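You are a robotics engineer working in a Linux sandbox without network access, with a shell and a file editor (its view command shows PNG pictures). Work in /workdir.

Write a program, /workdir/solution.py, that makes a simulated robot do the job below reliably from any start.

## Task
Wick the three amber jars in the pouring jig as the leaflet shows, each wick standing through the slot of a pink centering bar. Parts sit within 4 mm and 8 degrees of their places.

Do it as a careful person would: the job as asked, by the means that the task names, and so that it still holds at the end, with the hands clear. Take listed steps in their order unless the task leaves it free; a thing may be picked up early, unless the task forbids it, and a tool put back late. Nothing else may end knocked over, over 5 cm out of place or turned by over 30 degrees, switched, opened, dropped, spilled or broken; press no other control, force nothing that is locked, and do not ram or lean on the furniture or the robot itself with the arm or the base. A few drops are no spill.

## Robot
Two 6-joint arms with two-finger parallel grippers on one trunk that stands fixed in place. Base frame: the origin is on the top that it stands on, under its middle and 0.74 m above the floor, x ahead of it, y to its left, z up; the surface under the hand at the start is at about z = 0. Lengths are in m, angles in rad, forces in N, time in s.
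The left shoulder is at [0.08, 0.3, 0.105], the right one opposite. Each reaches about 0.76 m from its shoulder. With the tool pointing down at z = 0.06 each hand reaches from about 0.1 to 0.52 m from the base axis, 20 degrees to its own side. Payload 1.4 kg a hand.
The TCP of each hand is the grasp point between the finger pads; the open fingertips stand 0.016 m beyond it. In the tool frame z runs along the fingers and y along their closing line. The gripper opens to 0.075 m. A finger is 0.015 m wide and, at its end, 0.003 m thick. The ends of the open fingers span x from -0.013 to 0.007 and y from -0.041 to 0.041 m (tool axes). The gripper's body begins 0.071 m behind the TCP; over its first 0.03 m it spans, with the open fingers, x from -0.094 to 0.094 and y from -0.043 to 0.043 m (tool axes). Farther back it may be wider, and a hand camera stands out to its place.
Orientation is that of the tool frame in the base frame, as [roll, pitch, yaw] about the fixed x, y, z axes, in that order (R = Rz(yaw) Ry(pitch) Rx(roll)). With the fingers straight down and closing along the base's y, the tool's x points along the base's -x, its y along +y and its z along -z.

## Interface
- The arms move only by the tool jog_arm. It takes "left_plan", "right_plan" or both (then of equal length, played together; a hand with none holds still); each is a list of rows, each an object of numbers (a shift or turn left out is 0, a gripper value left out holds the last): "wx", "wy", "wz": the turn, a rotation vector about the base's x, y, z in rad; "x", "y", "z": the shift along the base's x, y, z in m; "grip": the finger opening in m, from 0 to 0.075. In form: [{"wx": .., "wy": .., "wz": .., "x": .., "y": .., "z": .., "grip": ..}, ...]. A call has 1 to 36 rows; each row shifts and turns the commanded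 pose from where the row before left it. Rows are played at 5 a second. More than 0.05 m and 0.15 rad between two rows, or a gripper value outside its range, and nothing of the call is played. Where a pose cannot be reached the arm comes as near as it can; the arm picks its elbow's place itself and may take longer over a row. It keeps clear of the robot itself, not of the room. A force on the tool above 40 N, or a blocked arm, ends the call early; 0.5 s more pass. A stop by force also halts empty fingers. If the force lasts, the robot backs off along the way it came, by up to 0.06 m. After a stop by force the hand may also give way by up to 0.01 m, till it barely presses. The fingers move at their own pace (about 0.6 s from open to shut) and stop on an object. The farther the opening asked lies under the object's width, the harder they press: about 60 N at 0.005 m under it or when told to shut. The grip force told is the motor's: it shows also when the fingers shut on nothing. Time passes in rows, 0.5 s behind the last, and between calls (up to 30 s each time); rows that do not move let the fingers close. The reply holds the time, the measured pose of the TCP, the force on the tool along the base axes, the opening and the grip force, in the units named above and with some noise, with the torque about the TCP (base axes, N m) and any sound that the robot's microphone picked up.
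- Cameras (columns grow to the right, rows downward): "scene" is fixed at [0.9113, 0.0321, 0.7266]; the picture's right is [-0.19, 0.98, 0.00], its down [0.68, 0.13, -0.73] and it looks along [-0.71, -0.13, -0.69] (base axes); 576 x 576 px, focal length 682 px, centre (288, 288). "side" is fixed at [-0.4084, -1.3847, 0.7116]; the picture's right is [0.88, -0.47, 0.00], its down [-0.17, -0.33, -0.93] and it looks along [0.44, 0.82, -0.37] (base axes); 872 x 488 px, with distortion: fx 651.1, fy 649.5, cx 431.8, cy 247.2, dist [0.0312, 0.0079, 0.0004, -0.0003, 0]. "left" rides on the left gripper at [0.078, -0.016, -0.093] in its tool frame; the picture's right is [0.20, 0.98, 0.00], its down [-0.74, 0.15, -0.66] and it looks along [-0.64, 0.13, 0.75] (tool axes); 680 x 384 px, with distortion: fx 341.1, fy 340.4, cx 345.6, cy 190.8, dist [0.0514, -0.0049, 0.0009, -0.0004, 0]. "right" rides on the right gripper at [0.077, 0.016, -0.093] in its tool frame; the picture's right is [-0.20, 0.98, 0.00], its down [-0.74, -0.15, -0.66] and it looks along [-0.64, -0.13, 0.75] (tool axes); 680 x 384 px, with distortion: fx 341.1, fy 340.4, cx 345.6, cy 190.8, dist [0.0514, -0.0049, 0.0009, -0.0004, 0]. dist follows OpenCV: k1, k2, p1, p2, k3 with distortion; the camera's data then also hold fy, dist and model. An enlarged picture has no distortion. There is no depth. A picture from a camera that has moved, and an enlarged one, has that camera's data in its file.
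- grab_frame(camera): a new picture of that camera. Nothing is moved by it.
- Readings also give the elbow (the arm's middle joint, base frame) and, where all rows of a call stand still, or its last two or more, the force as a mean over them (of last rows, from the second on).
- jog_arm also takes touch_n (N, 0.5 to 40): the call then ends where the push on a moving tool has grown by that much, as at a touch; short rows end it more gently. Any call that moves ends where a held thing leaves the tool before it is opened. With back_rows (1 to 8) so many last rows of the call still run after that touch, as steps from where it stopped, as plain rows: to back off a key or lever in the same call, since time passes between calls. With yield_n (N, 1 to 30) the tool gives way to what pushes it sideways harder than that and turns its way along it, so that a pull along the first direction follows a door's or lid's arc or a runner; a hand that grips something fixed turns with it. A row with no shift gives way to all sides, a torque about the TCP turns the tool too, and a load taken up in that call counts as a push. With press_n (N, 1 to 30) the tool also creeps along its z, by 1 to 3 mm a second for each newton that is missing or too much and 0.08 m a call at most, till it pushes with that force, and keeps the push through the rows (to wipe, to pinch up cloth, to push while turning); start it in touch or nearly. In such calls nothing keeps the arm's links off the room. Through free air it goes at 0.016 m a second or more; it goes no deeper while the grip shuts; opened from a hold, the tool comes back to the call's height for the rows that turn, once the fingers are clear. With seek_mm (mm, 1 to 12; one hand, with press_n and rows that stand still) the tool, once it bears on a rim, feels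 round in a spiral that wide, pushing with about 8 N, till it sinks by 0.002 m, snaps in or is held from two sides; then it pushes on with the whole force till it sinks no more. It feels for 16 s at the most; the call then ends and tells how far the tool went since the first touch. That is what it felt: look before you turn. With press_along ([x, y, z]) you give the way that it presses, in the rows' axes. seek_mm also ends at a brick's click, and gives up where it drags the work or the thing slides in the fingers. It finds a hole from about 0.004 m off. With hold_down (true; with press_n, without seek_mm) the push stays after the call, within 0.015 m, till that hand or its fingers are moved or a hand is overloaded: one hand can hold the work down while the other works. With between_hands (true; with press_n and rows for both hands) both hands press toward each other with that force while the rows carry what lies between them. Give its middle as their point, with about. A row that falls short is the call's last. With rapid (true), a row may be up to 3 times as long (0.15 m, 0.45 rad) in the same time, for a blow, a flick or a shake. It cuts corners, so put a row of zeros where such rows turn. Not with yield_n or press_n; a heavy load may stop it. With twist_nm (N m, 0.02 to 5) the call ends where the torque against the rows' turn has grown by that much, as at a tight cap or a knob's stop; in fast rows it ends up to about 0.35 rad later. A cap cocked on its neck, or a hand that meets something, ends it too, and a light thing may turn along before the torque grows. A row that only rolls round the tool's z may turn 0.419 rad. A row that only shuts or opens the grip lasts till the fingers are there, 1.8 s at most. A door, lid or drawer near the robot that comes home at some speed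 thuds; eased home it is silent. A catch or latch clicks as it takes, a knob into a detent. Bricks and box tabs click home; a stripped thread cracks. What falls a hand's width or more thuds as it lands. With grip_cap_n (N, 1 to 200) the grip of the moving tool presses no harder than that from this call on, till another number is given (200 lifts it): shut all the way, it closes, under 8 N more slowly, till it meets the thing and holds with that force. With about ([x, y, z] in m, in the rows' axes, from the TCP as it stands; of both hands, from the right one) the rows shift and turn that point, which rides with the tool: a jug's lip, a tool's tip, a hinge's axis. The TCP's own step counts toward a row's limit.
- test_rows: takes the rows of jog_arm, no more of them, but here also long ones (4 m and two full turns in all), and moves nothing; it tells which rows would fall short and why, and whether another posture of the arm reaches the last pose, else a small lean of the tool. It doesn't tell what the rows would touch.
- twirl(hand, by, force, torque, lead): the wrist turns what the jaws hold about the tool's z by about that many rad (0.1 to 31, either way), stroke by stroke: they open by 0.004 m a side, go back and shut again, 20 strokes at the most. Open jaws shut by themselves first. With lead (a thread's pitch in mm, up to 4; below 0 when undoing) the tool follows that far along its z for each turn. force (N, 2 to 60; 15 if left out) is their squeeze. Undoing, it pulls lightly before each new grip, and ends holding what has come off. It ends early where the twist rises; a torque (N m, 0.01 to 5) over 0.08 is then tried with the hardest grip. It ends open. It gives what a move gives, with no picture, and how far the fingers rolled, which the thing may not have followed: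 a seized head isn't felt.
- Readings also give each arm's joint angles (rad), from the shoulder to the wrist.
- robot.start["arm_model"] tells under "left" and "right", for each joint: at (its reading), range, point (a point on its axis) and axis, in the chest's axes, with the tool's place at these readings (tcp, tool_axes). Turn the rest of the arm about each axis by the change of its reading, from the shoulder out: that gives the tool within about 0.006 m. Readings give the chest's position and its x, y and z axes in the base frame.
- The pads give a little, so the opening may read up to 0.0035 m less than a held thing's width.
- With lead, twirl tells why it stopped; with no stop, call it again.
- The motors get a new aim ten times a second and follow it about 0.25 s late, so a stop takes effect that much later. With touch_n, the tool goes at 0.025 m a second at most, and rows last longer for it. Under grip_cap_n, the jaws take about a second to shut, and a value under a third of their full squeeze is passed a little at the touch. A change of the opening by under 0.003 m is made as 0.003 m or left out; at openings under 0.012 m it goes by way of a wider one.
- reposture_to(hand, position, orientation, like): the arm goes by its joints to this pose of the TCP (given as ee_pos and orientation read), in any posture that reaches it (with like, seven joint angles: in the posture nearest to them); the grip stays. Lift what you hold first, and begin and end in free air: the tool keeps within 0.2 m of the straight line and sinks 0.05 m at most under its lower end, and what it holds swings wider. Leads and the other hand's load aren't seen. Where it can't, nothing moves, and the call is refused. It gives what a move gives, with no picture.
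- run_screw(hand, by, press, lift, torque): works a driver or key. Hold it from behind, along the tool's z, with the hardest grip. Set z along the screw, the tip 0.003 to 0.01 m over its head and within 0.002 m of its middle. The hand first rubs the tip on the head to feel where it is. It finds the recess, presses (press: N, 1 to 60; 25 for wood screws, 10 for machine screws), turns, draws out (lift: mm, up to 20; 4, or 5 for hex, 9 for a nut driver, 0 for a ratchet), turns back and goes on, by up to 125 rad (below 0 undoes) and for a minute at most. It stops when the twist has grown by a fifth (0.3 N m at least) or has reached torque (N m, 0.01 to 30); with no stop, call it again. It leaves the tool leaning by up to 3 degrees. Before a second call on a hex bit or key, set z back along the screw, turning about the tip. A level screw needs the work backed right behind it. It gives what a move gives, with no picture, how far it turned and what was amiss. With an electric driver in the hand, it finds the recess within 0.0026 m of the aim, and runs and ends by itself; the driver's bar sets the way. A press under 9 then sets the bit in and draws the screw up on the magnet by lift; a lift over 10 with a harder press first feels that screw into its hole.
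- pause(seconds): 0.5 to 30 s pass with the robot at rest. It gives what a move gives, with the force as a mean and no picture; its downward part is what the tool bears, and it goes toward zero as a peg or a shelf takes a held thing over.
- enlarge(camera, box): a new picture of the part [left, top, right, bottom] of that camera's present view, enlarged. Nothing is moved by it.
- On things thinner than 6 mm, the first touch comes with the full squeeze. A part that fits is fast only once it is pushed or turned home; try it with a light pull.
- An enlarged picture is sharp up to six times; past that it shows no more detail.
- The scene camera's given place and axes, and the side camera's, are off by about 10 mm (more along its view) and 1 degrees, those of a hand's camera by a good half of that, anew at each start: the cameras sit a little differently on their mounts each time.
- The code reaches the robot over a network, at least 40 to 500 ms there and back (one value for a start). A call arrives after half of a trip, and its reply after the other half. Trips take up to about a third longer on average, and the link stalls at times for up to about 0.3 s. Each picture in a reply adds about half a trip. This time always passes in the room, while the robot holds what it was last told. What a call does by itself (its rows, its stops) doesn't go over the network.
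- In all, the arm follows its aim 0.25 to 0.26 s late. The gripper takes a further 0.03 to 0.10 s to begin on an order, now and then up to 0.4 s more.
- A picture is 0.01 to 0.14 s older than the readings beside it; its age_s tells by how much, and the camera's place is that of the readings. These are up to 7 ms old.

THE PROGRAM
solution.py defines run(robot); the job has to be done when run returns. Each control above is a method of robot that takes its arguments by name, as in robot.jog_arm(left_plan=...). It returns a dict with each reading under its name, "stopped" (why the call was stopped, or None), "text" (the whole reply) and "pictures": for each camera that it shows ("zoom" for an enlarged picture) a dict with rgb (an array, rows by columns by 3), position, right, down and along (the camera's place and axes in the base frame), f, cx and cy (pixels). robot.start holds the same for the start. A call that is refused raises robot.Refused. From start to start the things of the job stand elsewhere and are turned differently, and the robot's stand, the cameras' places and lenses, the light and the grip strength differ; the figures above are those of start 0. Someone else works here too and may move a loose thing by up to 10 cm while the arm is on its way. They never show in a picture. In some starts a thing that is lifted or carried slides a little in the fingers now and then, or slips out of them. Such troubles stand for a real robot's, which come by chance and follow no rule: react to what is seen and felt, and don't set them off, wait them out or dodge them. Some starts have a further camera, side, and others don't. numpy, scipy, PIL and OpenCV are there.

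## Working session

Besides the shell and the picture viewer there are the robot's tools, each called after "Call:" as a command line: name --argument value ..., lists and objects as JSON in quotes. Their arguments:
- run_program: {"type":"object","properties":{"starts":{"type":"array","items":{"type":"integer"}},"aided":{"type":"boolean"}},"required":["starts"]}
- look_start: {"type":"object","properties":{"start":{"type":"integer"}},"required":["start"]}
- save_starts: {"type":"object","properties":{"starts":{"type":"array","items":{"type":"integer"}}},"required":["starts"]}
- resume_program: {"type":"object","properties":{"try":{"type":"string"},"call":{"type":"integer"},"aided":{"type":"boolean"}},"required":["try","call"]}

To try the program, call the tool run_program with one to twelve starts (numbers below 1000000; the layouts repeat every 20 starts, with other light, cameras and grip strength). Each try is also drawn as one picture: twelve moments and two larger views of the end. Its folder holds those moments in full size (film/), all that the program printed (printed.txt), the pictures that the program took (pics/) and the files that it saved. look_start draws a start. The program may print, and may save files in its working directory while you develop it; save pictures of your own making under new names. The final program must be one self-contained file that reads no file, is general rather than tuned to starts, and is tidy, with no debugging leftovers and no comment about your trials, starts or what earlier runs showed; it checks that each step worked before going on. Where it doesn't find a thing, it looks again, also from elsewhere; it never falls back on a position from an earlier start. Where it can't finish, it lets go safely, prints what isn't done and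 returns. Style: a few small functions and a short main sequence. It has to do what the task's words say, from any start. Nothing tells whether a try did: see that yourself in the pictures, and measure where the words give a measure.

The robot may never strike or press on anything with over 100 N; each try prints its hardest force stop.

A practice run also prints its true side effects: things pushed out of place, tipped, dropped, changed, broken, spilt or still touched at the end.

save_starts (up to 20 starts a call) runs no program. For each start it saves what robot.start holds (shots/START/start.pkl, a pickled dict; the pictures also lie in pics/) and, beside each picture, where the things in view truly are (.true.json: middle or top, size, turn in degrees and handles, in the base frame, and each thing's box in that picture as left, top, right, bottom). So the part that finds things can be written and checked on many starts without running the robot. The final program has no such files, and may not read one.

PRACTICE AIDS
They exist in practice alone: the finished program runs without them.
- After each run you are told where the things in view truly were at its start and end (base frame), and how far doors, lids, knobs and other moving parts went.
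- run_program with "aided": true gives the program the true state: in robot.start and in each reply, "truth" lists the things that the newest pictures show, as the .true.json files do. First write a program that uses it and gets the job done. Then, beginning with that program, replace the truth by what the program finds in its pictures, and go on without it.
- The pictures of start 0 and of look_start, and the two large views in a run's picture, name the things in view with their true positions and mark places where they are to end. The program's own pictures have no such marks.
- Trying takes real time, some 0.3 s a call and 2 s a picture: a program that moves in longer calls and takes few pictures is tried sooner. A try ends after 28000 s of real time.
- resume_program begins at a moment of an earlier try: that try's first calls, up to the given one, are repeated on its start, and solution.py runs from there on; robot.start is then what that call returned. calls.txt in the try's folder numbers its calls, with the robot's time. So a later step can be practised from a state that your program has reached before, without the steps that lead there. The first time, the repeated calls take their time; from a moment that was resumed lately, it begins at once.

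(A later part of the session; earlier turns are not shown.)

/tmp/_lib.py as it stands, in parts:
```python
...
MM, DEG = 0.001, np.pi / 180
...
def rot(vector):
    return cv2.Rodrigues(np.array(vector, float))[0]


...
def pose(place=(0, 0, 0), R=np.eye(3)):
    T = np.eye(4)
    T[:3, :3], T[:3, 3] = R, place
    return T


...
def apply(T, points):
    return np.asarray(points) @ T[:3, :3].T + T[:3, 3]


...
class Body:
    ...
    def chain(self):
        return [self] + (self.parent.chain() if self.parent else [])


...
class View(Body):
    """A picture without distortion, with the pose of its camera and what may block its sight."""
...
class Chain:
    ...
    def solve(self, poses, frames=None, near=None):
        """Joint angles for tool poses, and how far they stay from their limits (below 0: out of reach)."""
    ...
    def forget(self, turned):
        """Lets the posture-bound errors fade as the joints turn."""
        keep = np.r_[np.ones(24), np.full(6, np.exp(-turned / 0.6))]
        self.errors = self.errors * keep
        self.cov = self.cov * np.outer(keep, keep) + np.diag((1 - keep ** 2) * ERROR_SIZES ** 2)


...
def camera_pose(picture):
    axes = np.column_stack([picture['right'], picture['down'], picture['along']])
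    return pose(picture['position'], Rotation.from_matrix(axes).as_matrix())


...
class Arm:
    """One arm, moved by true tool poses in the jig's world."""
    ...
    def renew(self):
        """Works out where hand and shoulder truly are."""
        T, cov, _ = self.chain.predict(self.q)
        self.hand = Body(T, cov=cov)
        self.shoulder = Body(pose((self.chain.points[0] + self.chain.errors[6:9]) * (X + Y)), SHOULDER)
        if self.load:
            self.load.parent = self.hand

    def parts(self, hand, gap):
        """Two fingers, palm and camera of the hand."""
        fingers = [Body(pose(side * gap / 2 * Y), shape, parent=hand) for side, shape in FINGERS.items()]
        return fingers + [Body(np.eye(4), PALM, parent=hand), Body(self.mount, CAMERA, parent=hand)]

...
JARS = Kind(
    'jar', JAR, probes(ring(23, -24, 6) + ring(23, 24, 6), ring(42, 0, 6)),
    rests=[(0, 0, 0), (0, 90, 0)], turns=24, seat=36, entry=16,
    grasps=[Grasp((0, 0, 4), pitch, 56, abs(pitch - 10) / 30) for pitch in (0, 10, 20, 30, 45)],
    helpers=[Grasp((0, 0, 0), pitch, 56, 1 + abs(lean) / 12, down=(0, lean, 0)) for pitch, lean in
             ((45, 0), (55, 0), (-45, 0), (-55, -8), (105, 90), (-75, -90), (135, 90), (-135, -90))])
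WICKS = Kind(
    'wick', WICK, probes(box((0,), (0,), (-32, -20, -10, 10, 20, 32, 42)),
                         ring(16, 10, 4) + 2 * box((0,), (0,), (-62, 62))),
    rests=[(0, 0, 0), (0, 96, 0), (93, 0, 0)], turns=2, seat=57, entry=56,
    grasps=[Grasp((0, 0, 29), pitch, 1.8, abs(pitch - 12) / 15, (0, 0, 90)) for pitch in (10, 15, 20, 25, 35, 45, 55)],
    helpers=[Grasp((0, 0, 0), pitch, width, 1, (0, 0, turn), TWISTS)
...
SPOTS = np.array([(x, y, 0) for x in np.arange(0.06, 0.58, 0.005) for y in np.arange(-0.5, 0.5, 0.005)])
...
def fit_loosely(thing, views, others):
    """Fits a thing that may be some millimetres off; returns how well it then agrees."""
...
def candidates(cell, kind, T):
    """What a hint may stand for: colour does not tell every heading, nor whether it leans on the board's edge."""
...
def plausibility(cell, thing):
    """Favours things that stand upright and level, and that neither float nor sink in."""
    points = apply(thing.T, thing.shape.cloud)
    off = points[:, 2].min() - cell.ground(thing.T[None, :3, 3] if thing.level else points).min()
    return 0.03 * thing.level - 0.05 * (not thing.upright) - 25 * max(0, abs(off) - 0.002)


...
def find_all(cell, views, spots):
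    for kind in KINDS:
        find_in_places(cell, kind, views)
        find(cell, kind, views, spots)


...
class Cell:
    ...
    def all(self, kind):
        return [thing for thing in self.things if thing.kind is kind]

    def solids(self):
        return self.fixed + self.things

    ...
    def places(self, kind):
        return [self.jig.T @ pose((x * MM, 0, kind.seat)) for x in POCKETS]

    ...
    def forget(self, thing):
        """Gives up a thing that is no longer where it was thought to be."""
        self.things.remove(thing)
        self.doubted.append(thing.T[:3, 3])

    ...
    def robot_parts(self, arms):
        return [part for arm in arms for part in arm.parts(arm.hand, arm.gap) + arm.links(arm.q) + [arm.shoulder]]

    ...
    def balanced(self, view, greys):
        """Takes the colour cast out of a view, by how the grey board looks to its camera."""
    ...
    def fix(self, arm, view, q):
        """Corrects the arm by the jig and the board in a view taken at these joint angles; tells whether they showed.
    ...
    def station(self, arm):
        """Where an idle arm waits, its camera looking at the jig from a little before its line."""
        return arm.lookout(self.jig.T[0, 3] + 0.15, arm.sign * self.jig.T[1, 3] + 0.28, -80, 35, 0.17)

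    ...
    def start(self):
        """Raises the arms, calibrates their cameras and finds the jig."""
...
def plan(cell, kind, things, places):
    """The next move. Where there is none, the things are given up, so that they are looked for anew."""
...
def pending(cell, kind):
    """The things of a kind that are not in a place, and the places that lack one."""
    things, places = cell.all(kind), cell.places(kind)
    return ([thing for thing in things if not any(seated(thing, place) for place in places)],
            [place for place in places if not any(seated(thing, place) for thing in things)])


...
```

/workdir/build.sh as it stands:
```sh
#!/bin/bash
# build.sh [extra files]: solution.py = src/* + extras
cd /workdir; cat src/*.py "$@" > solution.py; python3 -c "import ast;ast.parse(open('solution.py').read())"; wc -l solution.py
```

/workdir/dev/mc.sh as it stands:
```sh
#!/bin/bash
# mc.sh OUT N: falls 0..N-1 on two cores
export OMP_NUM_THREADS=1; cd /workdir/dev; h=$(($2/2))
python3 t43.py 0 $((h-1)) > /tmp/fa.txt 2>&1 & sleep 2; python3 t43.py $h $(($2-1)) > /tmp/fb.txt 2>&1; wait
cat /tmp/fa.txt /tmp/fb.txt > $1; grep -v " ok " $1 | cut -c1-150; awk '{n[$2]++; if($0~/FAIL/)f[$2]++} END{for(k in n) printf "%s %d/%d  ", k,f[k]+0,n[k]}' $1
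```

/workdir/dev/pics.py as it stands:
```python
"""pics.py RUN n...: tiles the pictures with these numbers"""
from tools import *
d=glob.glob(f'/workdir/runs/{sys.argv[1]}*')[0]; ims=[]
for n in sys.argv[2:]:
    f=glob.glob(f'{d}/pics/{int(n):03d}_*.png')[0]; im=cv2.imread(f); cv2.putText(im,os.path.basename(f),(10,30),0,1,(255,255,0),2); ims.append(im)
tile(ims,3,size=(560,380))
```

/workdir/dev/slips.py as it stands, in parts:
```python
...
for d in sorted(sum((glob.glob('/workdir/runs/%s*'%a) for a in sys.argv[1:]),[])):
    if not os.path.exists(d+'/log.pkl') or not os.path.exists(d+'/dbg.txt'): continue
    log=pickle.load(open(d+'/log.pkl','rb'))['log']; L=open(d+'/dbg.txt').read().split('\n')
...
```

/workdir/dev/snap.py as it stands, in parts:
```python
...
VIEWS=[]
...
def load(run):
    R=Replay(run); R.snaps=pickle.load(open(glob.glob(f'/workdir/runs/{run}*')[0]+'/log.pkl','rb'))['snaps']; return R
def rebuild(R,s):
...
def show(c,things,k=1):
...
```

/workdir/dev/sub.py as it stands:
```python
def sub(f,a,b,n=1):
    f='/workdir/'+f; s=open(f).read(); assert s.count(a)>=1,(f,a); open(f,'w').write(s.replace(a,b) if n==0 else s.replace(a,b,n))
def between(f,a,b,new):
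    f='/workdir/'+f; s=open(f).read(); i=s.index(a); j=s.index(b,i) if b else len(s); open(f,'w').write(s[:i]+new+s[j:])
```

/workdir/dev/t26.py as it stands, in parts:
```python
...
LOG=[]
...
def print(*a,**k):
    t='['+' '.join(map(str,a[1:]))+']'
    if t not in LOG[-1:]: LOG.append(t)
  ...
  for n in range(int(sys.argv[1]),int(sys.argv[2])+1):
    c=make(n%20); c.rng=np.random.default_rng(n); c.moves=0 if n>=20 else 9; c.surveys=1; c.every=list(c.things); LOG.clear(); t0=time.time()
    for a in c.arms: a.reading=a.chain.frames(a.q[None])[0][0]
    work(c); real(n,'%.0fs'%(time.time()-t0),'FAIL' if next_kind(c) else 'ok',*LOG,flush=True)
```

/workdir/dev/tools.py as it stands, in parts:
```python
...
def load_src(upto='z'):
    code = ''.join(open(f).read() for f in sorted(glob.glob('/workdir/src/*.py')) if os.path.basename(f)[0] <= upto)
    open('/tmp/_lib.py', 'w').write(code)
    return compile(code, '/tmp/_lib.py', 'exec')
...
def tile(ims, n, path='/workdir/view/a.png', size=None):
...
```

```bash
cd /workdir/dev; export OMP_NUM_THREADS=1; cat > t45.py <<'EOF'
"""Finds in the pictures of an unlogged try, with the state of a logged try of the same start."""
from snap import *
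import snap
def views_from(c,folder,names):
    out=[]
    for n,side in names:
        f=glob.glob(f'/workdir/runs/{folder}/pics/{n:03d}_*.png')[0]; p=json.load(open(f[:-4]+'.json')); p['rgb']=cv2.imread(f)[:,:,::-1]
        if side=='s': v=View(p,np.eye(4),c.scene,c.robot_parts(c.arms)); out.append(c.balanced(v,c.greys['scene'])); continue
        a=c.arms[side=='r']; nominal=inv(pose(c.robot.start[a.side+'_ee_pos'],Rotation.from_euler('xyz',c.robot.start[a.side+'_orientation']).as_matrix()))@camera_pose(a.lens)
        T=camera_pose(p)@inv(nominal); q=a.chain.solve(T,a.chain.frames)[0][0]
        if norm(q-a.q)>1e-3: a.q=q; a.renew()
        v=c.balanced(View(p,a.mount,a.hand,a.parts(a.hand,a.gap)[:3]),c.greys[a.side])
        if 'zoom' not in f: c.fix(a,v,a.q); v.parent=a.hand
        out.append(v)
    return out
def tell(c,t): print(t.kind.name,(apply(inv(c.jig.T),t.T[:3,3])*1000).round(),'z',(inv(c.jig.T)@t.T)[:3,2],'x',(inv(c.jig.T)@t.T)[:3,0],t.level)
oid=snap.identify
def ident(cell,kind,hints,views):
    r=[]
    for T in hints:
        for t in candidates(cell,kind,T):
            s=fit_loosely(t,views,cell.solids()); r.append((s+plausibility(cell,t),t)); print('   %.2f %.2f'%(s,r[-1][0]),(apply(inv(cell.jig.T),T[:3,3])*1000).round(),end=' '); tell(cell,t)
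    return max(r,key=lambda e:e[0])
snap.identify=ident
if __name__=='__main__':
  if sys.argv[1]=='203':
    R=load('027_start203'); c,_,_=rebuild(R,[s for s in R.snaps if s['n']==141][0]); c.robot.truth=None
    j=max(c.all(JARS),key=lambda t:t.T[0,3]); c.forget(j)
    for t,p in zip(c.all(JARS),c.places(JARS)): t.local=p
    vs=views_from(c,'026_start203',[(181,'l'),(182,'r'),(185,'r'),(186,'s'),(187,'l'),(188,'r'),(189,'s')])
  else:
    R=load('027_start207'); c,_,_=rebuild(R,[s for s in R.snaps if s['n']==279][0]); c.robot.truth=None
    c.forget(min(c.all(WICKS),key=lambda t:t.T[1,3]))
    vs=views_from(c,'026_start207',[(355,'l'),(356,'r'),(360,'r'),(361,'s'),(362,'l'),(363,'r'),(364,'s')])
  known=list(c.things); find_all(c,vs,SPOTS[norm(SPOTS[:,:2]-c.doubted[-1][:2],axis=1)<.13])
  new=[t for t in c.things if t not in known]
  for t in new: tell(c,t)
  VIEWS[:]=vs[-3:]; tile(show(c,new),3,size=(600,400))
EOF
python3 t45.py 203; python3 t45.py 207
```

```text
#141   fix True [0.2 0.5 0.2|-0.1 0.0 0.1]
#141   fix True [-0.1 -0.4 0.4|0.1 0.0 0.0]
#141   fix True [0.2 0.5 -0.1|0.1 0.1 -0.0]
   0.22 0.25 [ 47. 244.  18.] jar [ 40. 235.  18.] z [-0.01  0.03  1.  ] x [-0.4   0.92 -0.03] True
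   0.19 0.04 [ 47. 244.  18.] jar [ 39. 228.  28.] z [-0.02  0.03  1.  ] x [-0.4   0.92 -0.04] True
   0.63 0.63 [ 47. 244.  18.] jar [ 40. 229.  28.] z [-0.    0.51  0.86] x [-0.4   0.79 -0.47] False
   0.63 0.63 [ 47. 244.  18.] jar [ 40. 229.  28.] z [-0.    0.51  0.86] x [-0.4   0.79 -0.47] False
   0.30 0.28 [ 47. 244.  16.] jar [ 45. 235.  16.] z [0.44 0.9  0.01] x [ 0.    0.01 -1.  ] True
   0.27 0.01 [ 47. 244.  16.] jar [ 40. 231.  28.] z [0.43 0.9  0.01] x [ 0.01  0.01 -1.  ] True
   0.31 0.23 [ 47. 244.  16.] jar [ 46. 235.  17.] z [0.4  0.91 0.14] x [ 0.13  0.1  -0.99] False
   0.30 0.25 [ 47. 244.  16.] jar [ 44. 234.  21.] z [ 0.46  0.87 -0.19] x [ 0.07 -0.24 -0.97] False
   0.30 0.28 [ 47. 244.  16.] jar [ 45. 235.  17.] z [-0.44 -0.9  -0.01] x [ 0.    0.01 -1.  ] True
   0.27 0.01 [ 47. 244.  16.] jar [ 40. 231.  28.] z [-0.43 -0.9  -0.01] x [ 0.01  0.01 -1.  ] True
   0.31 0.26 [ 47. 244.  16.] jar [ 45. 235.  17.] z [-0.43 -0.9  -0.05] x [ 0.09  0.01 -1.  ] False
   0.30 0.25 [ 47. 244.  16.] jar [ 44. 234.  21.] z [-0.45 -0.87  0.17] x [ 0.07 -0.23 -0.97] False
#141 FIND jar 2 -> 3 unseen
jar [ 40. 229.  28.] z [-0.    0.51  0.86] x [-0.4   0.79 -0.47] False
#279   fix True [0.0 -0.7 -0.1|0.0 0.0 0.0]
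#279   fix True [-0.7 0.0 -0.1|-0.0 -0.0 0.1]
#279   fix True [0.0 -0.0 0.2|-0.0 -0.0 -0.1]
wick [88.  1. 56.] z [-0.01 -0.    1.  ] x [ 1.   -0.01  0.01] True
```

```bash
cd /workdir/dev; export OMP_NUM_THREADS=1; sed -i "s#glob.glob('/workdir/src/\*.py')#glob.glob(os.environ.get('SRC', '/workdir/src') + '/*.py')#" tools.py; cat >> t45.py <<'EOF'
  Arm.may_go=lambda *a:True; k=new[0].kind
  try: snap.plan(c,k,*pending(c,k))
  except Trouble: pass
EOF
for s in /tmp/src_026 /workdir/src; do echo == $s; SRC=$s python3 t45.py 203 | tail -2; SRC=$s python3 t45.py 207 | tail -n +4 | cut -c1-150; done
```

```text
== /tmp/src_026
jar [ 40. 229.  28.] z [-0.    0.51  0.86] x [-0.4   0.79 -0.47] False
TROUBLE no jar can be taken where it lies
   0.42 -0.08 [-28.  47.   6.] wick [-41.  39.   7.] z [-0.99 -0.04 -0.12] x [ 0.12  0.   -0.99] True
   0.48 -0.10 [-28.  47.   6.] wick [-45.  38.   4.] z [ 0.99 -0.04 -0.1 ] x [-0.1  -0.01 -1.  ] True
   0.20 -0.27 [  2. -33.  68.] wick [ 10. -30.  46.] z [ 0.   -0.01  1.  ] x [-0.96  0.28  0.  ] True
   0.30 -0.18 [  2. -33.  68.] wick [ 12. -29.  46.] z [ 0. -0.  1.] x [-0.93 -0.37  0.  ] True
   0.20 -0.28 [  2. -33.  68.] wick [  9. -34.  46.] z [ 0. -0.  1.] x [ 0.08 -1.   -0.  ] True
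   0.10 0.08 [-3. 47.  9.] wick [-14.  46.   7.] z [-1.   -0.03 -0.05] x [ 0.03 -1.    0.01] True
   0.11 0.09 [-3. 47.  9.] wick [-15.  43.   9.] z [ 0.98 -0.2  -0.04] x [ 0.2   0.98 -0.01] True
   0.08 0.06 [-38.  -3.  28.] wick [-49.   3.  28.] z [-0.99 -0.01 -0.1 ] x [ 0.1   0.   -0.99] True
   0.08 0.06 [-38.  -3.  28.] wick [-45.   3.  28.] z [ 0.99 -0.08 -0.1 ] x [-0.1   0.01 -0.99] True
   0.20 0.23 [-33.  -8.  68.] wick [-25.   3.  67.] z [-0.02  0.    1.  ] x [-0.65  0.76 -0.01] True
   0.23 0.26 [-33.  -8.  68.] wick [-29.   4.  68.] z [-0.02 -0.    1.  ] x [-1.   -0.01 -0.02] True
   0.19 0.22 [-33.  -8.  68.] wick [-27.   2.  68.] z [-0.01 -0.01  1.  ] x [-0.09 -1.   -0.01] True
#279 FIND wick 2 -> 2
== /workdir/src
jar [ 40. 229.  28.] z [-0.    0.51  0.86] x [-0.4   0.79 -0.47] False
#141 PLAN right wick [346.  -9.  58.] -> [ 337. -134.   58.] relay g1 cost 12.1
wick [88.  1. 56.] z [-0.01 -0.    1.  ] x [ 1.   -0.01  0.01] True
#279 PLAN left wick [398.  -2.  58.] -> [283.  22.  69.]  g2 cost 1.6Traceback (most recent call last):
  File "/workdir/dev/t45.py", line 39, in <module>
    Arm.may_go=lambda *a:True; k=new[0].kind
                                 ~~~^^^
IndexError: list index out of range
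```

```bash
cd /workdir/dev; export OMP_NUM_THREADS=1
python3 - <<'EOF'
from sub import *
sub('dev/t26.py',"c.surveys=1; c.every=list(c.things); LOG.clear(); t0=time.time()\n","""c.surveys=1; c.every=list(c.things); LOG.clear(); t0=time.time()
    for t in c.things: t.local=pose(t.T[:3,3]+c.rng.normal(0,.0008,3),rot(c.rng.normal(0,1*DEG,3))@t.T[:3,:3])
    for a in c.arms: a.chain.errors[:12]=c.rng.normal(0,1,12)*np.r_[[1.2*DEG]*6,.005,.005,.003,[.4*DEG]*3]; a.q=a.chain.solve(c.station(a))[0][0]; a.renew()
    if n>=1000: c.moves=9
""")
EOF
(python3 t26.py 1000 1039 > /tmp/a.txt 2>&1 & sleep 2; python3 t26.py 1040 1079 > /tmp/b.txt 2>&1; wait); cat /tmp/a.txt /tmp/b.txt | wc -l;  cat /tmp/a.txt /tmp/b.txt | sed 's/ aside//g' | grep "FAIL\|\[\|[jwb*][0-9]" | cut -c1-200
```

```text
Still running in the background as job /tmp/bash_jobs.1000/0fc20eb7c89e (pid 29828).
```

```bash
cat /tmp/bash_jobs.1000/0fc20eb7c89e/stdout
```

```text
80
1003 14s ok Rj Lj Rj Rw Lw Rw Rb Rb Lb8
1005 13s ok Lj Lj Lj Lw Rw Lw Rb Rb Lb12
1016 14s ok Lj Lj Lj Lw Rw Lw Rb Rb Rb8
1019 15s ok Lj Lj Rj Lw Lw Rw Rb Lb Rb17
1023 14s ok Lj Rj Rj Rw Rw Lw Rb Rb Lb14
1025 13s ok Lj Lj Lj Lw Rw Lw Rb Rb Lb8
1028 23s ok Rj Lj Rj Rw Rw Rw Rb Rb Rb*10 Rb
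1039 14s ok Lj Lj Rj Lw Lw Rw Lb Rb Rb9
1043 15s ok Lj Rj Rj Rw Rw Lw Rb Rb Lb9
1045 23s ok Lj Lj Lj Lw Rw Lw Rb Rb Lb*12 Lb
1052 12s ok Lj Lj Lj Lw Rw Lw Rb Rb Rb8
1059 17s ok Lj Lj Rj Lw Lw Rw Lb Rb Rb12
1068 22s ok Rj Lj Lj Rw Rw Rw Rb Rb Rb*11 Rb
1072 13s ok Lj Lj Lj Lw Rw Lw Rb Rb Rb8
1079 13s ok Lj Lj Rj Lw Lw Rw Lb Rb Rb10
```

```bash
cd /workdir; for r in 018 021 022 023 024 025; do grep -H -B8 "did not get a bar" runs/${r}_*/dbg.txt | grep "PLAN\|advance\|grip 0\|TROUBLE" | sed 's/runs\///; s/\/dbg.txt//' | cut -c1-130; done; grep -H "PLAN.* bar" runs/02[1-57]*/dbg.txt | awk '$NF>6' | sed 's/runs\///; s/\/dbg.txt//' | cut -c1-130
```

```text
018_start65-#471 PLAN left bar [ 180. -201.   11.] -> [271. 125.  81.]  g7 cost 7.1
018_start65-#481 #486   advance short 15.0 [0.9 -0.4 -14.9|0.2 -0.0 -0.0]
018_start65:TROUBLE the fingers did not get a bar
018_start65-#503 PLAN left bar [ 180. -202.   12.] -> [271. 125.  81.]  g7 cost 12.7
018_start65-#513 #518   advance short 13.0 [-1.0 1.1 -12.9|-0.0 -0.2 0.2]
018_start65:TROUBLE the fingers did not get a bar
018_start65-#534 PLAN left bar [ 180. -202.   12.] -> [271. 125.  81.]  g7 cost 17.5
018_start65-#543 #547   advance short 21.1 [0.4 -0.3 -21.1|-0.1 -0.2 0.0]
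018_start65:TROUBLE the fingers did not get a bar
018_start67-#508 #513   advance short -0.4 [1.4 0.4 0.4|0.2 -0.2 0.3]
018_start67-#514   grip 0.0 -> 14.7 [-0.4 -0.3 0.1|-0.1 0.0 -0.0]
018_start67:TROUBLE the fingers did not get a bar
021_start88:#586 PLAN right bar [ 170. -313.   12.] -> [ 413. -321.   26.] relay g37 cost 18.4
021_start96:#532 PLAN left bar [ 197. -231.    8.] -> [280. 104.  81.]  g7 cost 7.7
022_start83:#588 PLAN right bar [ 168. -160.    7.] -> [ 356. -210.   20.] relay g11 cost 10.2
022_start85:#530 PLAN left bar [ 194. -199.   11.] -> [281. 128.  81.]  g7 cost 13.3
022_start92:#525 PLAN right bar [ 266. -235.    8.] -> [292. -56.  81.]  g5 cost 7.3
023_start108:#648 PLAN right bar [ 165. -318.   12.] -> [ 408. -322.   26.] relay g37 cost 18.5
023_start99:#508 PLAN right bar [ 160. -190.    6.] -> [220.  -5.  81.]  g3 cost 9.5
024_start45:#627 PLAN left bar [ 206. -234.   11.] -> [295.  93.  81.]  g7 cost 18.1
024_start46:#687 PLAN right bar [ 324. -301.   20.] -> [246. -75.  81.]  g4 cost 6.8
024_start52:#466 PLAN right bar [ 260. -238.    8.] -> [285. -59.  81.]  g5 cost 7.3
024_start52:#494 PLAN right bar [ 274. -243.    8.] -> [285. -59.  81.]  g5 cost 11.6
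024_start52:#590 PLAN right bar [ 386. -176.   20.] -> [285. 117.  81.]  g6 cost 8.3
024_start56:#775 PLAN left bar [ 183. -185.    7.] -> [274.  58.  81.]  g7 cost 7.8
025_start63:#535 PLAN left bar [ 156. -171.    7.] -> [345. 177.  20.] relay g14 cost 14.9
```

```bash
cd /workdir; ./build.sh dev/logger.py dev/recorder.py; cat dev/sum.py
```

```text
1796 solution.py
"""Summary of runs: python3 sum.py 011"""
import sys,glob,re,os
for d in sorted(glob.glob('/workdir/runs/%s*'%sys.argv[1])):
    L=open(d+'/dbg.txt').read().split('\n') if os.path.exists(d+'/dbg.txt') else []
    o=[];n=''
    for l in L:
        if l.startswith('#'): n=l.split()[0]
        if 'PLAN' in l: w=l.split(); o.append(w[2][0].upper()+w[3][0]+('*' if 'relay' in l else ''))
        elif 'CHAOS' in l: o.append('CHAOS')
        elif 'TROUBLE' in l: o.append('[%s %s]'%(n,l[8:]))
        elif 'STOPPED' in l and 'left the tool' not in l: o.append('{%s}'%l[:90])
        elif 'FIND' in l and ('FAR' in l or '-> 3' not in l): o.append('<%s>'%l[:110])
        elif 'advance' in l and float(l.split('short')[1].split()[0])>2.5: o.append('(%s short %s)'%(n,l.split('short')[1].split()[0]))
    print(os.path.basename(d),' '.join(o))
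```

Call:
run_program --starts '[203,103,105,119,128,112,116,127]' --aided true

```text
start 203: the program ran to its end; ended at 705 s after 294 calls; force stops 0; side effects: none; picture: runs/028_start203/film.png
truly, at the start (base frame, m): amber jar middle [0.135, 0.008, 0.03], turned 134.0 degrees; wooden wick middle [0.345, 0.015, 0.058], turned -82.0 degrees; centering bar middle [0.266, -0.24, 0.02], turned -179.0 degrees; amber jar middle [0.332, 0.092, 0.042], turned 72.0 degrees; wooden wick middle [0.345, -0.045, 0.058], turned -100.0 degrees; centering bar middle [0.147, -0.169, 0.008], turned 83.0 degrees; amber jar middle [0.428, -0.056, 0.042], turned -100.0 degrees; wooden wick middle [0.345, -0.105, 0.058], turned -87.0 degrees; centering bar middle [0.409, -0.23, 0.02], turned -99.0 degrees; yellow tea towel middle [0.313, -0.442, 0.008], its own corners [[0.161, -0.397, 0.001], [0.163, -0.528, 0.001], [0.208, -0.487, 0.006], [0.374, -0.334, 0.001]], 35% lying open; wicking board middle [0.305, -0.02, 0.01], turned -90.0 degrees; leaflet middle [0.58, -0.034, 0.133], turned -91.0 degrees; pouring jig middle [0.23, -0.02, 0.023], turned -90.0 degrees
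truly, at the end (base frame, m): amber jar middle [0.23, -0.108, 0.048], turned 101.0 degrees; wooden wick middle [0.345, 0.015, 0.058], turned -82.0 degrees; centering bar middle [0.266, -0.24, 0.02], turned -179.0 degrees; amber jar middle [0.23, 0.068, 0.048], turned 75.0 degrees; wooden wick middle [0.345, -0.045, 0.058], turned -100.0 degrees; centering bar middle [0.147, -0.169, 0.008], turned 83.0 degrees; amber jar middle [0.465, -0.126, 0.031], turned 180.0 degrees; wooden wick middle [0.345, -0.105, 0.058], turned -87.0 degrees; centering bar middle [0.409, -0.23, 0.02], turned -99.0 degrees; yellow tea towel middle [0.313, -0.442, 0.008], its own corners [[0.161, -0.397, 0.001], [0.163, -0.528, 0.001], [0.208, -0.487, 0.006], [0.374, -0.334, 0.001]], 35% lying open; wicking board middle [0.305, -0.02, 0.01], turned -90.0 degrees; leaflet middle [0.58, -0.034, 0.133], turned -91.0 degrees; pouring jig middle [0.23, -0.02, 0.023], turned -90.0 degrees
Trouble: a jar slipped out of the fingers
Trouble: no jar can be taken where it lies
Trouble: no jar can be taken where it lies
Trouble: no jar can be taken where it lies
Trouble: no jar can be taken where it lies
Trouble: no jar can be taken where it lies
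Trouble: no jar can be taken where it lies
Trouble: no jar can be taken where it lies
Not done: 1 of the 3 jars not in place.
Not done: 3 of the 3 wicks not in place.
Not done: 3 of the 3 bars not in place.
cpu 186 s, calls 294, pictures 123

start 103: the program ran to its end; ended at 849 s after 736 calls; force stops 0; side effects: none; picture: runs/028_start103/film.png
truly, at the start (base frame, m): amber jar middle [0.135, 0.008, 0.03], turned 134.0 degrees; wooden wick middle [0.345, 0.015, 0.058], turned -82.0 degrees; centering bar middle [0.266, -0.24, 0.02], turned -179.0 degrees; amber jar middle [0.332, 0.092, 0.042], turned 72.0 degrees; wooden wick middle [0.345, -0.045, 0.058], turned -100.0 degrees; centering bar middle [0.147, -0.169, 0.008], turned 83.0 degrees; amber jar middle [0.428, -0.056, 0.042], turned -100.0 degrees; wooden wick middle [0.345, -0.105, 0.058], turned -87.0 degrees; centering bar middle [0.409, -0.23, 0.02], turned -99.0 degrees; yellow tea towel middle [0.313, -0.442, 0.008], its own corners [[0.161, -0.397, 0.001], [0.163, -0.528, 0.001], [0.208, -0.487, 0.006], [0.374, -0.334, 0.001]], 35% lying open; wicking board middle [0.305, -0.02, 0.01], turned -90.0 degrees; leaflet middle [0.58, -0.034, 0.133], turned -91.0 degrees; pouring jig middle [0.23, -0.02, 0.023], turned -90.0 degrees
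truly, at the end (base frame, m): amber jar middle [0.23, -0.109, 0.048], turned 123.0 degrees; wooden wick middle [0.229, 0.068, 0.069], turned -91.0 degrees; centering bar middle [0.231, -0.021, 0.081], turned -90.0 degrees; amber jar middle [0.23, 0.069, 0.048], turned 79.0 degrees; wooden wick middle [0.23, -0.108, 0.069], turned -89.0 degrees; centering bar middle [0.23, 0.069, 0.081], turned 90.0 degrees; amber jar middle [0.23, -0.021, 0.048], turned -38.0 degrees; wooden wick middle [0.23, -0.02, 0.069], turned -90.0 degrees; centering bar middle [0.23, -0.109, 0.081], turned -90.0 degrees; yellow tea towel middle [0.313, -0.442, 0.008], its own corners [[0.161, -0.397, 0.001], [0.163, -0.528, 0.001], [0.208, -0.487, 0.006], [0.374, -0.334, 0.001]], 35% lying open; wicking board middle [0.305, -0.02, 0.01], turned -90.0 degrees; leaflet middle [0.58, -0.034, 0.133], turned -91.0 degrees; pouring jig middle [0.23, -0.02, 0.023], turned -90.0 degrees
Trouble: a wick does not show in its place
All jars are in place.
All wicks are in place.
All bars are in place.
cpu 128 s, calls 736, pictures 238

start 105: the program ran to its end; ended at 888 s after 676 calls; force stops 0; side effects: none; picture: runs/028_start105/film.png
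truly, at the start (base frame, m): amber jar middle [0.285, 0.23, 0.042], turned -90.0 degrees; wooden wick middle [0.395, 0.065, 0.058], turned -82.0 degrees; centering bar middle [0.306, -0.19, 0.02], turned -176.0 degrees; amber jar middle [0.455, 0.192, 0.042], turned 55.0 degrees; wooden wick middle [0.395, 0.005, 0.058], turned -100.0 degrees; centering bar middle [0.191, -0.209, 0.011], turned 50.0 degrees; amber jar middle [0.352, 0.315, 0.03], turned 85.0 degrees; wooden wick middle [0.395, -0.055, 0.058], turned -87.0 degrees; centering bar middle [0.412, -0.138, 0.02], turned 93.0 degrees; yellow tea towel middle [0.363, -0.392, 0.008], its own corners [[0.211, -0.347, 0.001], [0.213, -0.478, 0.001], [0.258, -0.437, 0.006], [0.424, -0.284, 0.001]], 35% lying open; wicking board middle [0.355, 0.03, 0.01], turned -90.0 degrees; pouring jig middle [0.28, 0.03, 0.023], turned -90.0 degrees; leaflet middle [0.63, -0.008, 0.133], turned -91.0 degrees
truly, at the end (base frame, m): amber jar middle [0.28, 0.029, 0.048], turned -123.0 degrees; wooden wick middle [0.28, 0.118, 0.069], turned -91.0 degrees; centering bar middle [0.281, 0.029, 0.081], turned -90.0 degrees; amber jar middle [0.28, -0.059, 0.048], turned 22.0 degrees; wooden wick middle [0.28, 0.029, 0.069], turned -90.0 degrees; centering bar middle [0.281, 0.119, 0.081], turned 91.0 degrees; amber jar middle [0.28, 0.119, 0.048], turned 35.0 degrees; wooden wick middle [0.28, -0.059, 0.069], turned -89.0 degrees; centering bar middle [0.279, -0.059, 0.081], turned 90.0 degrees; yellow tea towel middle [0.363, -0.392, 0.008], its own corners [[0.211, -0.347, 0.001], [0.213, -0.478, 0.001], [0.258, -0.437, 0.006], [0.424, -0.284, 0.001]], 35% lying open; leaflet middle [0.63, -0.008, 0.133], turned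 -91.0 degrees; wicking board middle [0.355, 0.03, 0.01], turned -90.0 degrees; pouring jig middle [0.28, 0.03, 0.023], turned -90.0 degrees
Trouble: a jar has been moved
All jars are in place.
All wicks are in place.
All bars are in place.
cpu 109 s, calls 676, pictures 200

start 119: the program ran to its end; ended at 964 s after 817 calls; force stops 0; side effects: none; picture: runs/028_start119/film.png
truly, at the start (base frame, m): amber jar middle [0.254, 0.346, 0.038], turned 85.0 degrees; wooden wick middle [0.345, 0.115, 0.058], turned -82.0 degrees; centering bar middle [0.167, -0.191, 0.008], turned -11.0 degrees; amber jar middle [0.371, 0.207, 0.042], turned 165.0 degrees; wooden wick middle [0.345, 0.055, 0.058], turned -100.0 degrees; centering bar middle [0.281, -0.15, 0.02], turned -77.0 degrees; amber jar middle [0.37, -0.132, 0.042], turned -170.0 degrees; wooden wick middle [0.345, -0.005, 0.058], turned -87.0 degrees; centering bar middle [0.424, 0.028, 0.02], turned 168.0 degrees; yellow tea towel middle [0.313, -0.342, 0.008], its own corners [[0.161, -0.297, 0.001], [0.163, -0.428, 0.001], [0.208, -0.387, 0.006], [0.374, -0.234, 0.001]], 35% lying open; wicking board middle [0.305, 0.08, 0.01], turned -90.0 degrees; leaflet middle [0.582, 0.077, 0.133], turned -91.0 degrees; pouring jig middle [0.23, 0.08, 0.023], turned -90.0 degrees
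truly, at the end (base frame, m): amber jar middle [0.23, 0.079, 0.048], turned -9.0 degrees; wooden wick middle [0.23, 0.168, 0.069], turned -90.0 degrees; centering bar middle [0.23, -0.009, 0.081], turned 90.0 degrees; amber jar middle [0.23, 0.169, 0.048], turned 132.0 degrees; wooden wick middle [0.231, 0.079, 0.069], turned -91.0 degrees; centering bar middle [0.23, 0.079, 0.081], turned -90.0 degrees; amber jar middle [0.23, -0.009, 0.048], turned -135.0 degrees; wooden wick middle [0.231, -0.008, 0.069], turned -91.0 degrees; centering bar middle [0.23, 0.169, 0.081], turned 90.0 degrees; yellow tea towel middle [0.313, -0.342, 0.008], its own corners [[0.161, -0.297, 0.001], [0.163, -0.428, 0.001], [0.208, -0.387, 0.006], [0.374, -0.234, 0.001]], 35% lying open; wicking board middle [0.305, 0.08, 0.01], turned -90.0 degrees; leaflet middle [0.582, 0.077, 0.133], turned -91.0 degrees; pouring jig middle [0.23, 0.08, 0.023], turned -90.0 degrees
Trouble: the right arm cannot reach its aim
All jars are in place.
All wicks are in place.
All bars are in place.
cpu 123 s, calls 817, pictures 212

start 128: the program ran to its end; ended at 1175 s after 1090 calls; force stops 0; side effects: none; picture: runs/028_start128/film.png
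truly, at the start (base frame, m): amber jar middle [0.295, 0.144, 0.039], turned 82.0 degrees; wooden wick middle [0.345, -0.085, 0.058], turned -82.0 degrees; centering bar middle [0.29, -0.367, 0.02], turned -50.0 degrees; amber jar middle [0.384, 0.023, 0.042], turned -34.0 degrees; wooden wick middle [0.345, -0.145, 0.058], turned -100.0 degrees; centering bar middle [0.137, -0.312, 0.012], turned 85.0 degrees; amber jar middle [0.417, -0.215, 0.042], turned -26.0 degrees; wooden wick middle [0.345, -0.205, 0.058], turned -87.0 degrees; centering bar middle [0.373, -0.359, 0.02], turned 52.0 degrees; wicking board middle [0.305, -0.12, 0.01], turned -90.0 degrees; pouring jig middle [0.23, -0.12, 0.023], turned -90.0 degrees; leaflet middle [0.584, -0.081, 0.133], turned -90.0 degrees; yellow tea towel middle [0.313, -0.542, 0.008], its own corners [[0.161, -0.497, 0.001], [0.163, -0.628, 0.001], [0.208, -0.587, 0.006], [0.374, -0.434, 0.001]], 35% lying open
truly, at the end (base frame, m): amber jar middle [0.23, -0.033, 0.048], turned 51.0 degrees; wooden wick middle [0.23, -0.12, 0.069], turned -90.0 degrees; centering bar middle [0.23, -0.033, 0.081], turned 90.0 degrees; amber jar middle [0.23, -0.209, 0.048], turned -28.0 degrees; wooden wick middle [0.231, -0.208, 0.069], turned -90.0 degrees; centering bar middle [0.23, -0.209, 0.081], turned -90.0 degrees; amber jar middle [0.23, -0.121, 0.048], turned 0.0 degrees; wooden wick middle [0.231, -0.032, 0.069], turned -90.0 degrees; centering bar middle [0.23, -0.121, 0.081], turned 90.0 degrees; yellow tea towel middle [0.313, -0.542, 0.008], its own corners [[0.161, -0.497, 0.001], [0.163, -0.628, 0.001], [0.208, -0.587, 0.006], [0.374, -0.434, 0.001]], 35% lying open; leaflet middle [0.584, -0.081, 0.133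], turned -90.0 degrees; wicking board middle [0.305, -0.12, 0.01], turned -90.0 degrees; pouring jig middle [0.23, -0.12, 0.023], turned -90.0 degrees
All jars are in place.
All wicks are in place.
All bars are in place.
cpu 143 s, calls 1090, pictures 219

start 112: the program ran to its end; ended at 695 s after 570 calls; force stops 0; side effects: none; picture: runs/028_start112/film.png
truly, at the start (base frame, m): amber jar middle [0.316, 0.278, 0.042], turned 72.0 degrees; wooden wick middle [0.395, 0.065, 0.058], turned -82.0 degrees; centering bar middle [0.255, -0.237, 0.008], turned -179.0 degrees; amber jar middle [0.37, 0.185, 0.042], turned -177.0 degrees; wooden wick middle [0.395, 0.005, 0.058], turned -100.0 degrees; centering bar middle [0.34, -0.237, 0.015], turned -60.0 degrees; amber jar middle [0.472, 0.141, 0.042], turned -144.0 degrees; wooden wick middle [0.395, -0.055, 0.058], turned -87.0 degrees; centering bar middle [0.435, -0.2, 0.02], turned 39.0 degrees; yellow tea towel middle [0.363, -0.392, 0.008], its own corners [[0.211, -0.347, 0.001], [0.213, -0.478, 0.001], [0.258, -0.437, 0.006], [0.424, -0.284, 0.001]], 35% lying open; wicking board middle [0.355, 0.03, 0.01], turned -90.0 degrees; pouring jig middle [0.28, 0.03, 0.023], turned -90.0 degrees; leaflet middle [0.625, 0.03, 0.133], turned -90.0 degrees
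truly, at the end (base frame, m): amber jar middle [0.28, -0.059, 0.048], turned 22.0 degrees; wooden wick middle [0.279, 0.118, 0.069], turned -89.0 degrees; centering bar middle [0.28, -0.059, 0.081], turned -90.0 degrees; amber jar middle [0.28, 0.029, 0.048], turned 151.0 degrees; wooden wick middle [0.28, 0.03, 0.069], turned -90.0 degrees; centering bar middle [0.28, 0.117, 0.081], turned 90.0 degrees; amber jar middle [0.28, 0.117, 0.048], turned -178.0 degrees; wooden wick middle [0.28, -0.058, 0.069], turned -89.0 degrees; centering bar middle [0.28, 0.029, 0.081], turned 90.0 degrees; yellow tea towel middle [0.363, -0.392, 0.008], its own corners [[0.211, -0.347, 0.001], [0.213, -0.478, 0.001], [0.258, -0.437, 0.006], [0.424, -0.284, 0.001]], 35% lying open; wicking board middle [0.355, 0.03, 0.01], turned -90.0 degrees; leaflet middle [0.625, 0.03, 0.133], turned -90.0 degrees; pouring jig middle [0.28, 0.03, 0.023], turned -90.0 degrees
Trouble: no wick can be taken where it lies
All jars are in place.
All wicks are in place.
All bars are in place.
cpu 125 s, calls 570, pictures 212

start 116: the program ran to its end; ended at 775 s after 802 calls; force stops 0; side effects: none; picture: runs/028_start116/film.png
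truly, at the start (base frame, m): amber jar middle [0.323, 0.215, 0.042], turned 95.0 degrees; wooden wick middle [0.395, 0.065, 0.058], turned -82.0 degrees; centering bar middle [0.313, -0.249, 0.008], turned -17.0 degrees; amber jar middle [0.351, 0.316, 0.03], turned -93.0 degrees; wooden wick middle [0.395, 0.005, 0.058], turned -100.0 degrees; centering bar middle [0.194, -0.216, 0.008], turned -83.0 degrees; amber jar middle [0.446, 0.154, 0.042], turned 150.0 degrees; wooden wick middle [0.395, -0.055, 0.058], turned -87.0 degrees; centering bar middle [0.456, -0.155, 0.02], turned 77.0 degrees; yellow tea towel middle [0.363, -0.392, 0.008], its own corners [[0.211, -0.347, 0.001], [0.213, -0.478, 0.001], [0.258, -0.437, 0.006], [0.424, -0.284, 0.001]], 35% lying open; wicking board middle [0.355, 0.03, 0.01], turned -90.0 degrees; pouring jig middle [0.28, 0.03, 0.023], turned -90.0 degrees; leaflet middle [0.618, 0.049, 0.133], turned -89.0 degrees
truly, at the end (base frame, m): amber jar middle [0.28, 0.031, 0.048], turned 74.0 degrees; wooden wick middle [0.28, 0.118, 0.069], turned -91.0 degrees; centering bar middle [0.28, 0.031, 0.081], turned 90.0 degrees; amber jar middle [0.28, -0.059, 0.048], turned -158.0 degrees; wooden wick middle [0.279, 0.03, 0.069], turned -90.0 degrees; centering bar middle [0.28, 0.119, 0.081], turned -91.0 degrees; amber jar middle [0.28, 0.119, 0.048], turned 123.0 degrees; wooden wick middle [0.28, -0.058, 0.069], turned -90.0 degrees; centering bar middle [0.28, -0.059, 0.081], turned 90.0 degrees; yellow tea towel middle [0.363, -0.392, 0.008], its own corners [[0.211, -0.347, 0.001], [0.213, -0.478, 0.001], [0.258, -0.437, 0.006], [0.424, -0.284, 0.001]], 35% lying open; leaflet middle [0.618, 0.049, 0.133], turned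 -89.0 degrees; wicking board middle [0.355, 0.03, 0.01], turned -90.0 degrees; pouring jig middle [0.28, 0.03, 0.023], turned -90.0 degrees
All jars are in place.
All wicks are in place.
All bars are in place.
cpu 119 s, calls 802, pictures 243

start 127: the program ran to its end; ended at 915 s after 759 calls; force stops 0; side effects: none; picture: runs/028_start127/film.png
truly, at the start (base frame, m): amber jar middle [0.309, 0.304, 0.036], turned 78.0 degrees; wooden wick middle [0.395, 0.065, 0.058], turned -82.0 degrees; centering bar middle [0.338, -0.234, 0.016], turned 60.0 degrees; amber jar middle [0.474, -0.056, 0.042], turned -143.0 degrees; wooden wick middle [0.395, 0.005, 0.058], turned -100.0 degrees; centering bar middle [0.191, -0.033, 0.012], turned -94.0 degrees; amber jar middle [0.472, 0.176, 0.042], turned -180.0 degrees; wooden wick middle [0.395, -0.055, 0.058], turned -87.0 degrees; centering bar middle [0.476, -0.2, 0.02], turned 105.0 degrees; yellow tea towel middle [0.363, -0.392, 0.008], its own corners [[0.211, -0.347, 0.001], [0.213, -0.478, 0.001], [0.258, -0.437, 0.006], [0.424, -0.284, 0.001]], 35% lying open; wicking board middle [0.355, 0.03, 0.01], turned -90.0 degrees; pouring jig middle [0.28, 0.03, 0.023], turned -90.0 degrees; leaflet middle [0.632, 0.006, 0.133], turned -91.0 degrees
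truly, at the end (base frame, m): amber jar middle [0.28, 0.119, 0.048], turned 19.0 degrees; wooden wick middle [0.28, 0.118, 0.069], turned -91.0 degrees; centering bar middle [0.281, 0.029, 0.081], turned 90.0 degrees; amber jar middle [0.281, -0.059, 0.048], turned -119.0 degrees; wooden wick middle [0.281, 0.03, 0.069], turned -90.0 degrees; centering bar middle [0.28, 0.119, 0.081], turned -90.0 degrees; amber jar middle [0.281, 0.029, 0.048], turned 140.0 degrees; wooden wick middle [0.28, -0.058, 0.069], turned -90.0 degrees; centering bar middle [0.281, -0.059, 0.081], turned -90.0 degrees; yellow tea towel middle [0.363, -0.392, 0.008], its own corners [[0.211, -0.347, 0.001], [0.213, -0.478, 0.001], [0.258, -0.437, 0.006], [0.424, -0.284, 0.001]], 35% lying open; wicking board middle [0.355, 0.03, 0.01], turned -90.0 degrees; leaflet middle [0.632, 0.006, 0.133], turned -91.0 degrees; pouring jig middle [0.28, 0.03, 0.023], turned -90.0 degrees
Trouble: a jar slipped out of the fingers
All jars are in place.
All wicks are in place.
All bars are in place.
cpu 143 s, calls 759, pictures 246
```

```bash
cd /workdir/dev; export OMP_NUM_THREADS=1; python3 sum.py 028 | cut -c1-420; grep "FIND" ../runs/028_start203/dbg.txt | tail -7; ls ../runs/028_start203/pics | grep png | sed -n '58,72p' | tr '\n' ' '
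```

```text
028_start103 Rj Lj Rj Rw Rw Lw Rb Rb Lb [#582 a wick does not show in its place] Lw Lb
028_start105 Lj Lj [#82 a jar has been moved] Lj Lj Lw Lw Rw Rb Rb Lb
028_start112 <#34 FIND wick 0 -> 3 err(0.2 0.2 0.1 y-3 t0/0 z58) err(0.4 -0.1 -0.8 y-1 t0/0 z58) FAR(238 118 21)> Lj Lj Lj Lw Lw [#284 no wick can be taken where it lies] <#289 FIND wick 2 -> 2> Rw Rb Rb Rb
028_start116 Lj Lj Lj Lw Lw Rw Rb Rb (#565 short 3.4) (#605 short 2.6) Lb Lb
028_start119 Lj Lj Rj Lw Lw Lw Lb Rb Rb [#726 the right arm cannot reach its aim] (#730 short 6.6) Rb
028_start127 Lj Lj Rj [#148 a jar slipped out of the fingers] Rj Lw Rw Lw Rb Rb Lb* (#657 short 7.8) Lb
028_start128 Rj Lj Rj Rw Rw Rw Rb (#482 short 3.2) (#484 short 2.8) Rb Rb* Rb
028_start203 Rj Lj Rj [#151 a jar slipped out of the fingers] [#162 no jar can be taken where it lies] [#168 no jar can be taken where it lies] [#197 no jar can be taken where it lies] [#219 no jar can be taken where it lies] [#243 no jar can be taken where it lies] [#272 no jar can be taken where it lies] [#294 no jar can be taken where it lies]
#162 FIND jar 2 -> 3 err(0.6 0.1 -0.4 t91/90 z31)
#168 FIND jar 2 -> 3 err(0.3 0.2 -0.2 t91/90 z31)
#197 FIND jar 2 -> 3 err(0.7 -0.1 -0.4 t91/90 z31)
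#219 FIND jar 2 -> 3 err(0.2 -1.0 0.1 t91/90 z31)
#243 FIND jar 2 -> 3 err(0.4 -1.9 -0.2 t91/90 z31)
#272 FIND jar 2 -> 3 err(0.7 -0.2 -0.5 t89/90 z31)
#294 FIND jar 2 -> 3 err(0.3 -1.2 0.1 t91/90 z31)
163_zoom.png 164_zoom.png 174_left.png 175_right.png 178_right.png 179_scene.png 180_zoom.png 181_zoom.png 182_zoom.png 183_left.png 184_right.png 185_scene.png 186_zoom.png 187_zoom.png 188_zoom.png 
```

```bash
cd /workdir/dev; python3 pics.py 028_start203 180 181 182
```

```text
(no output)
```

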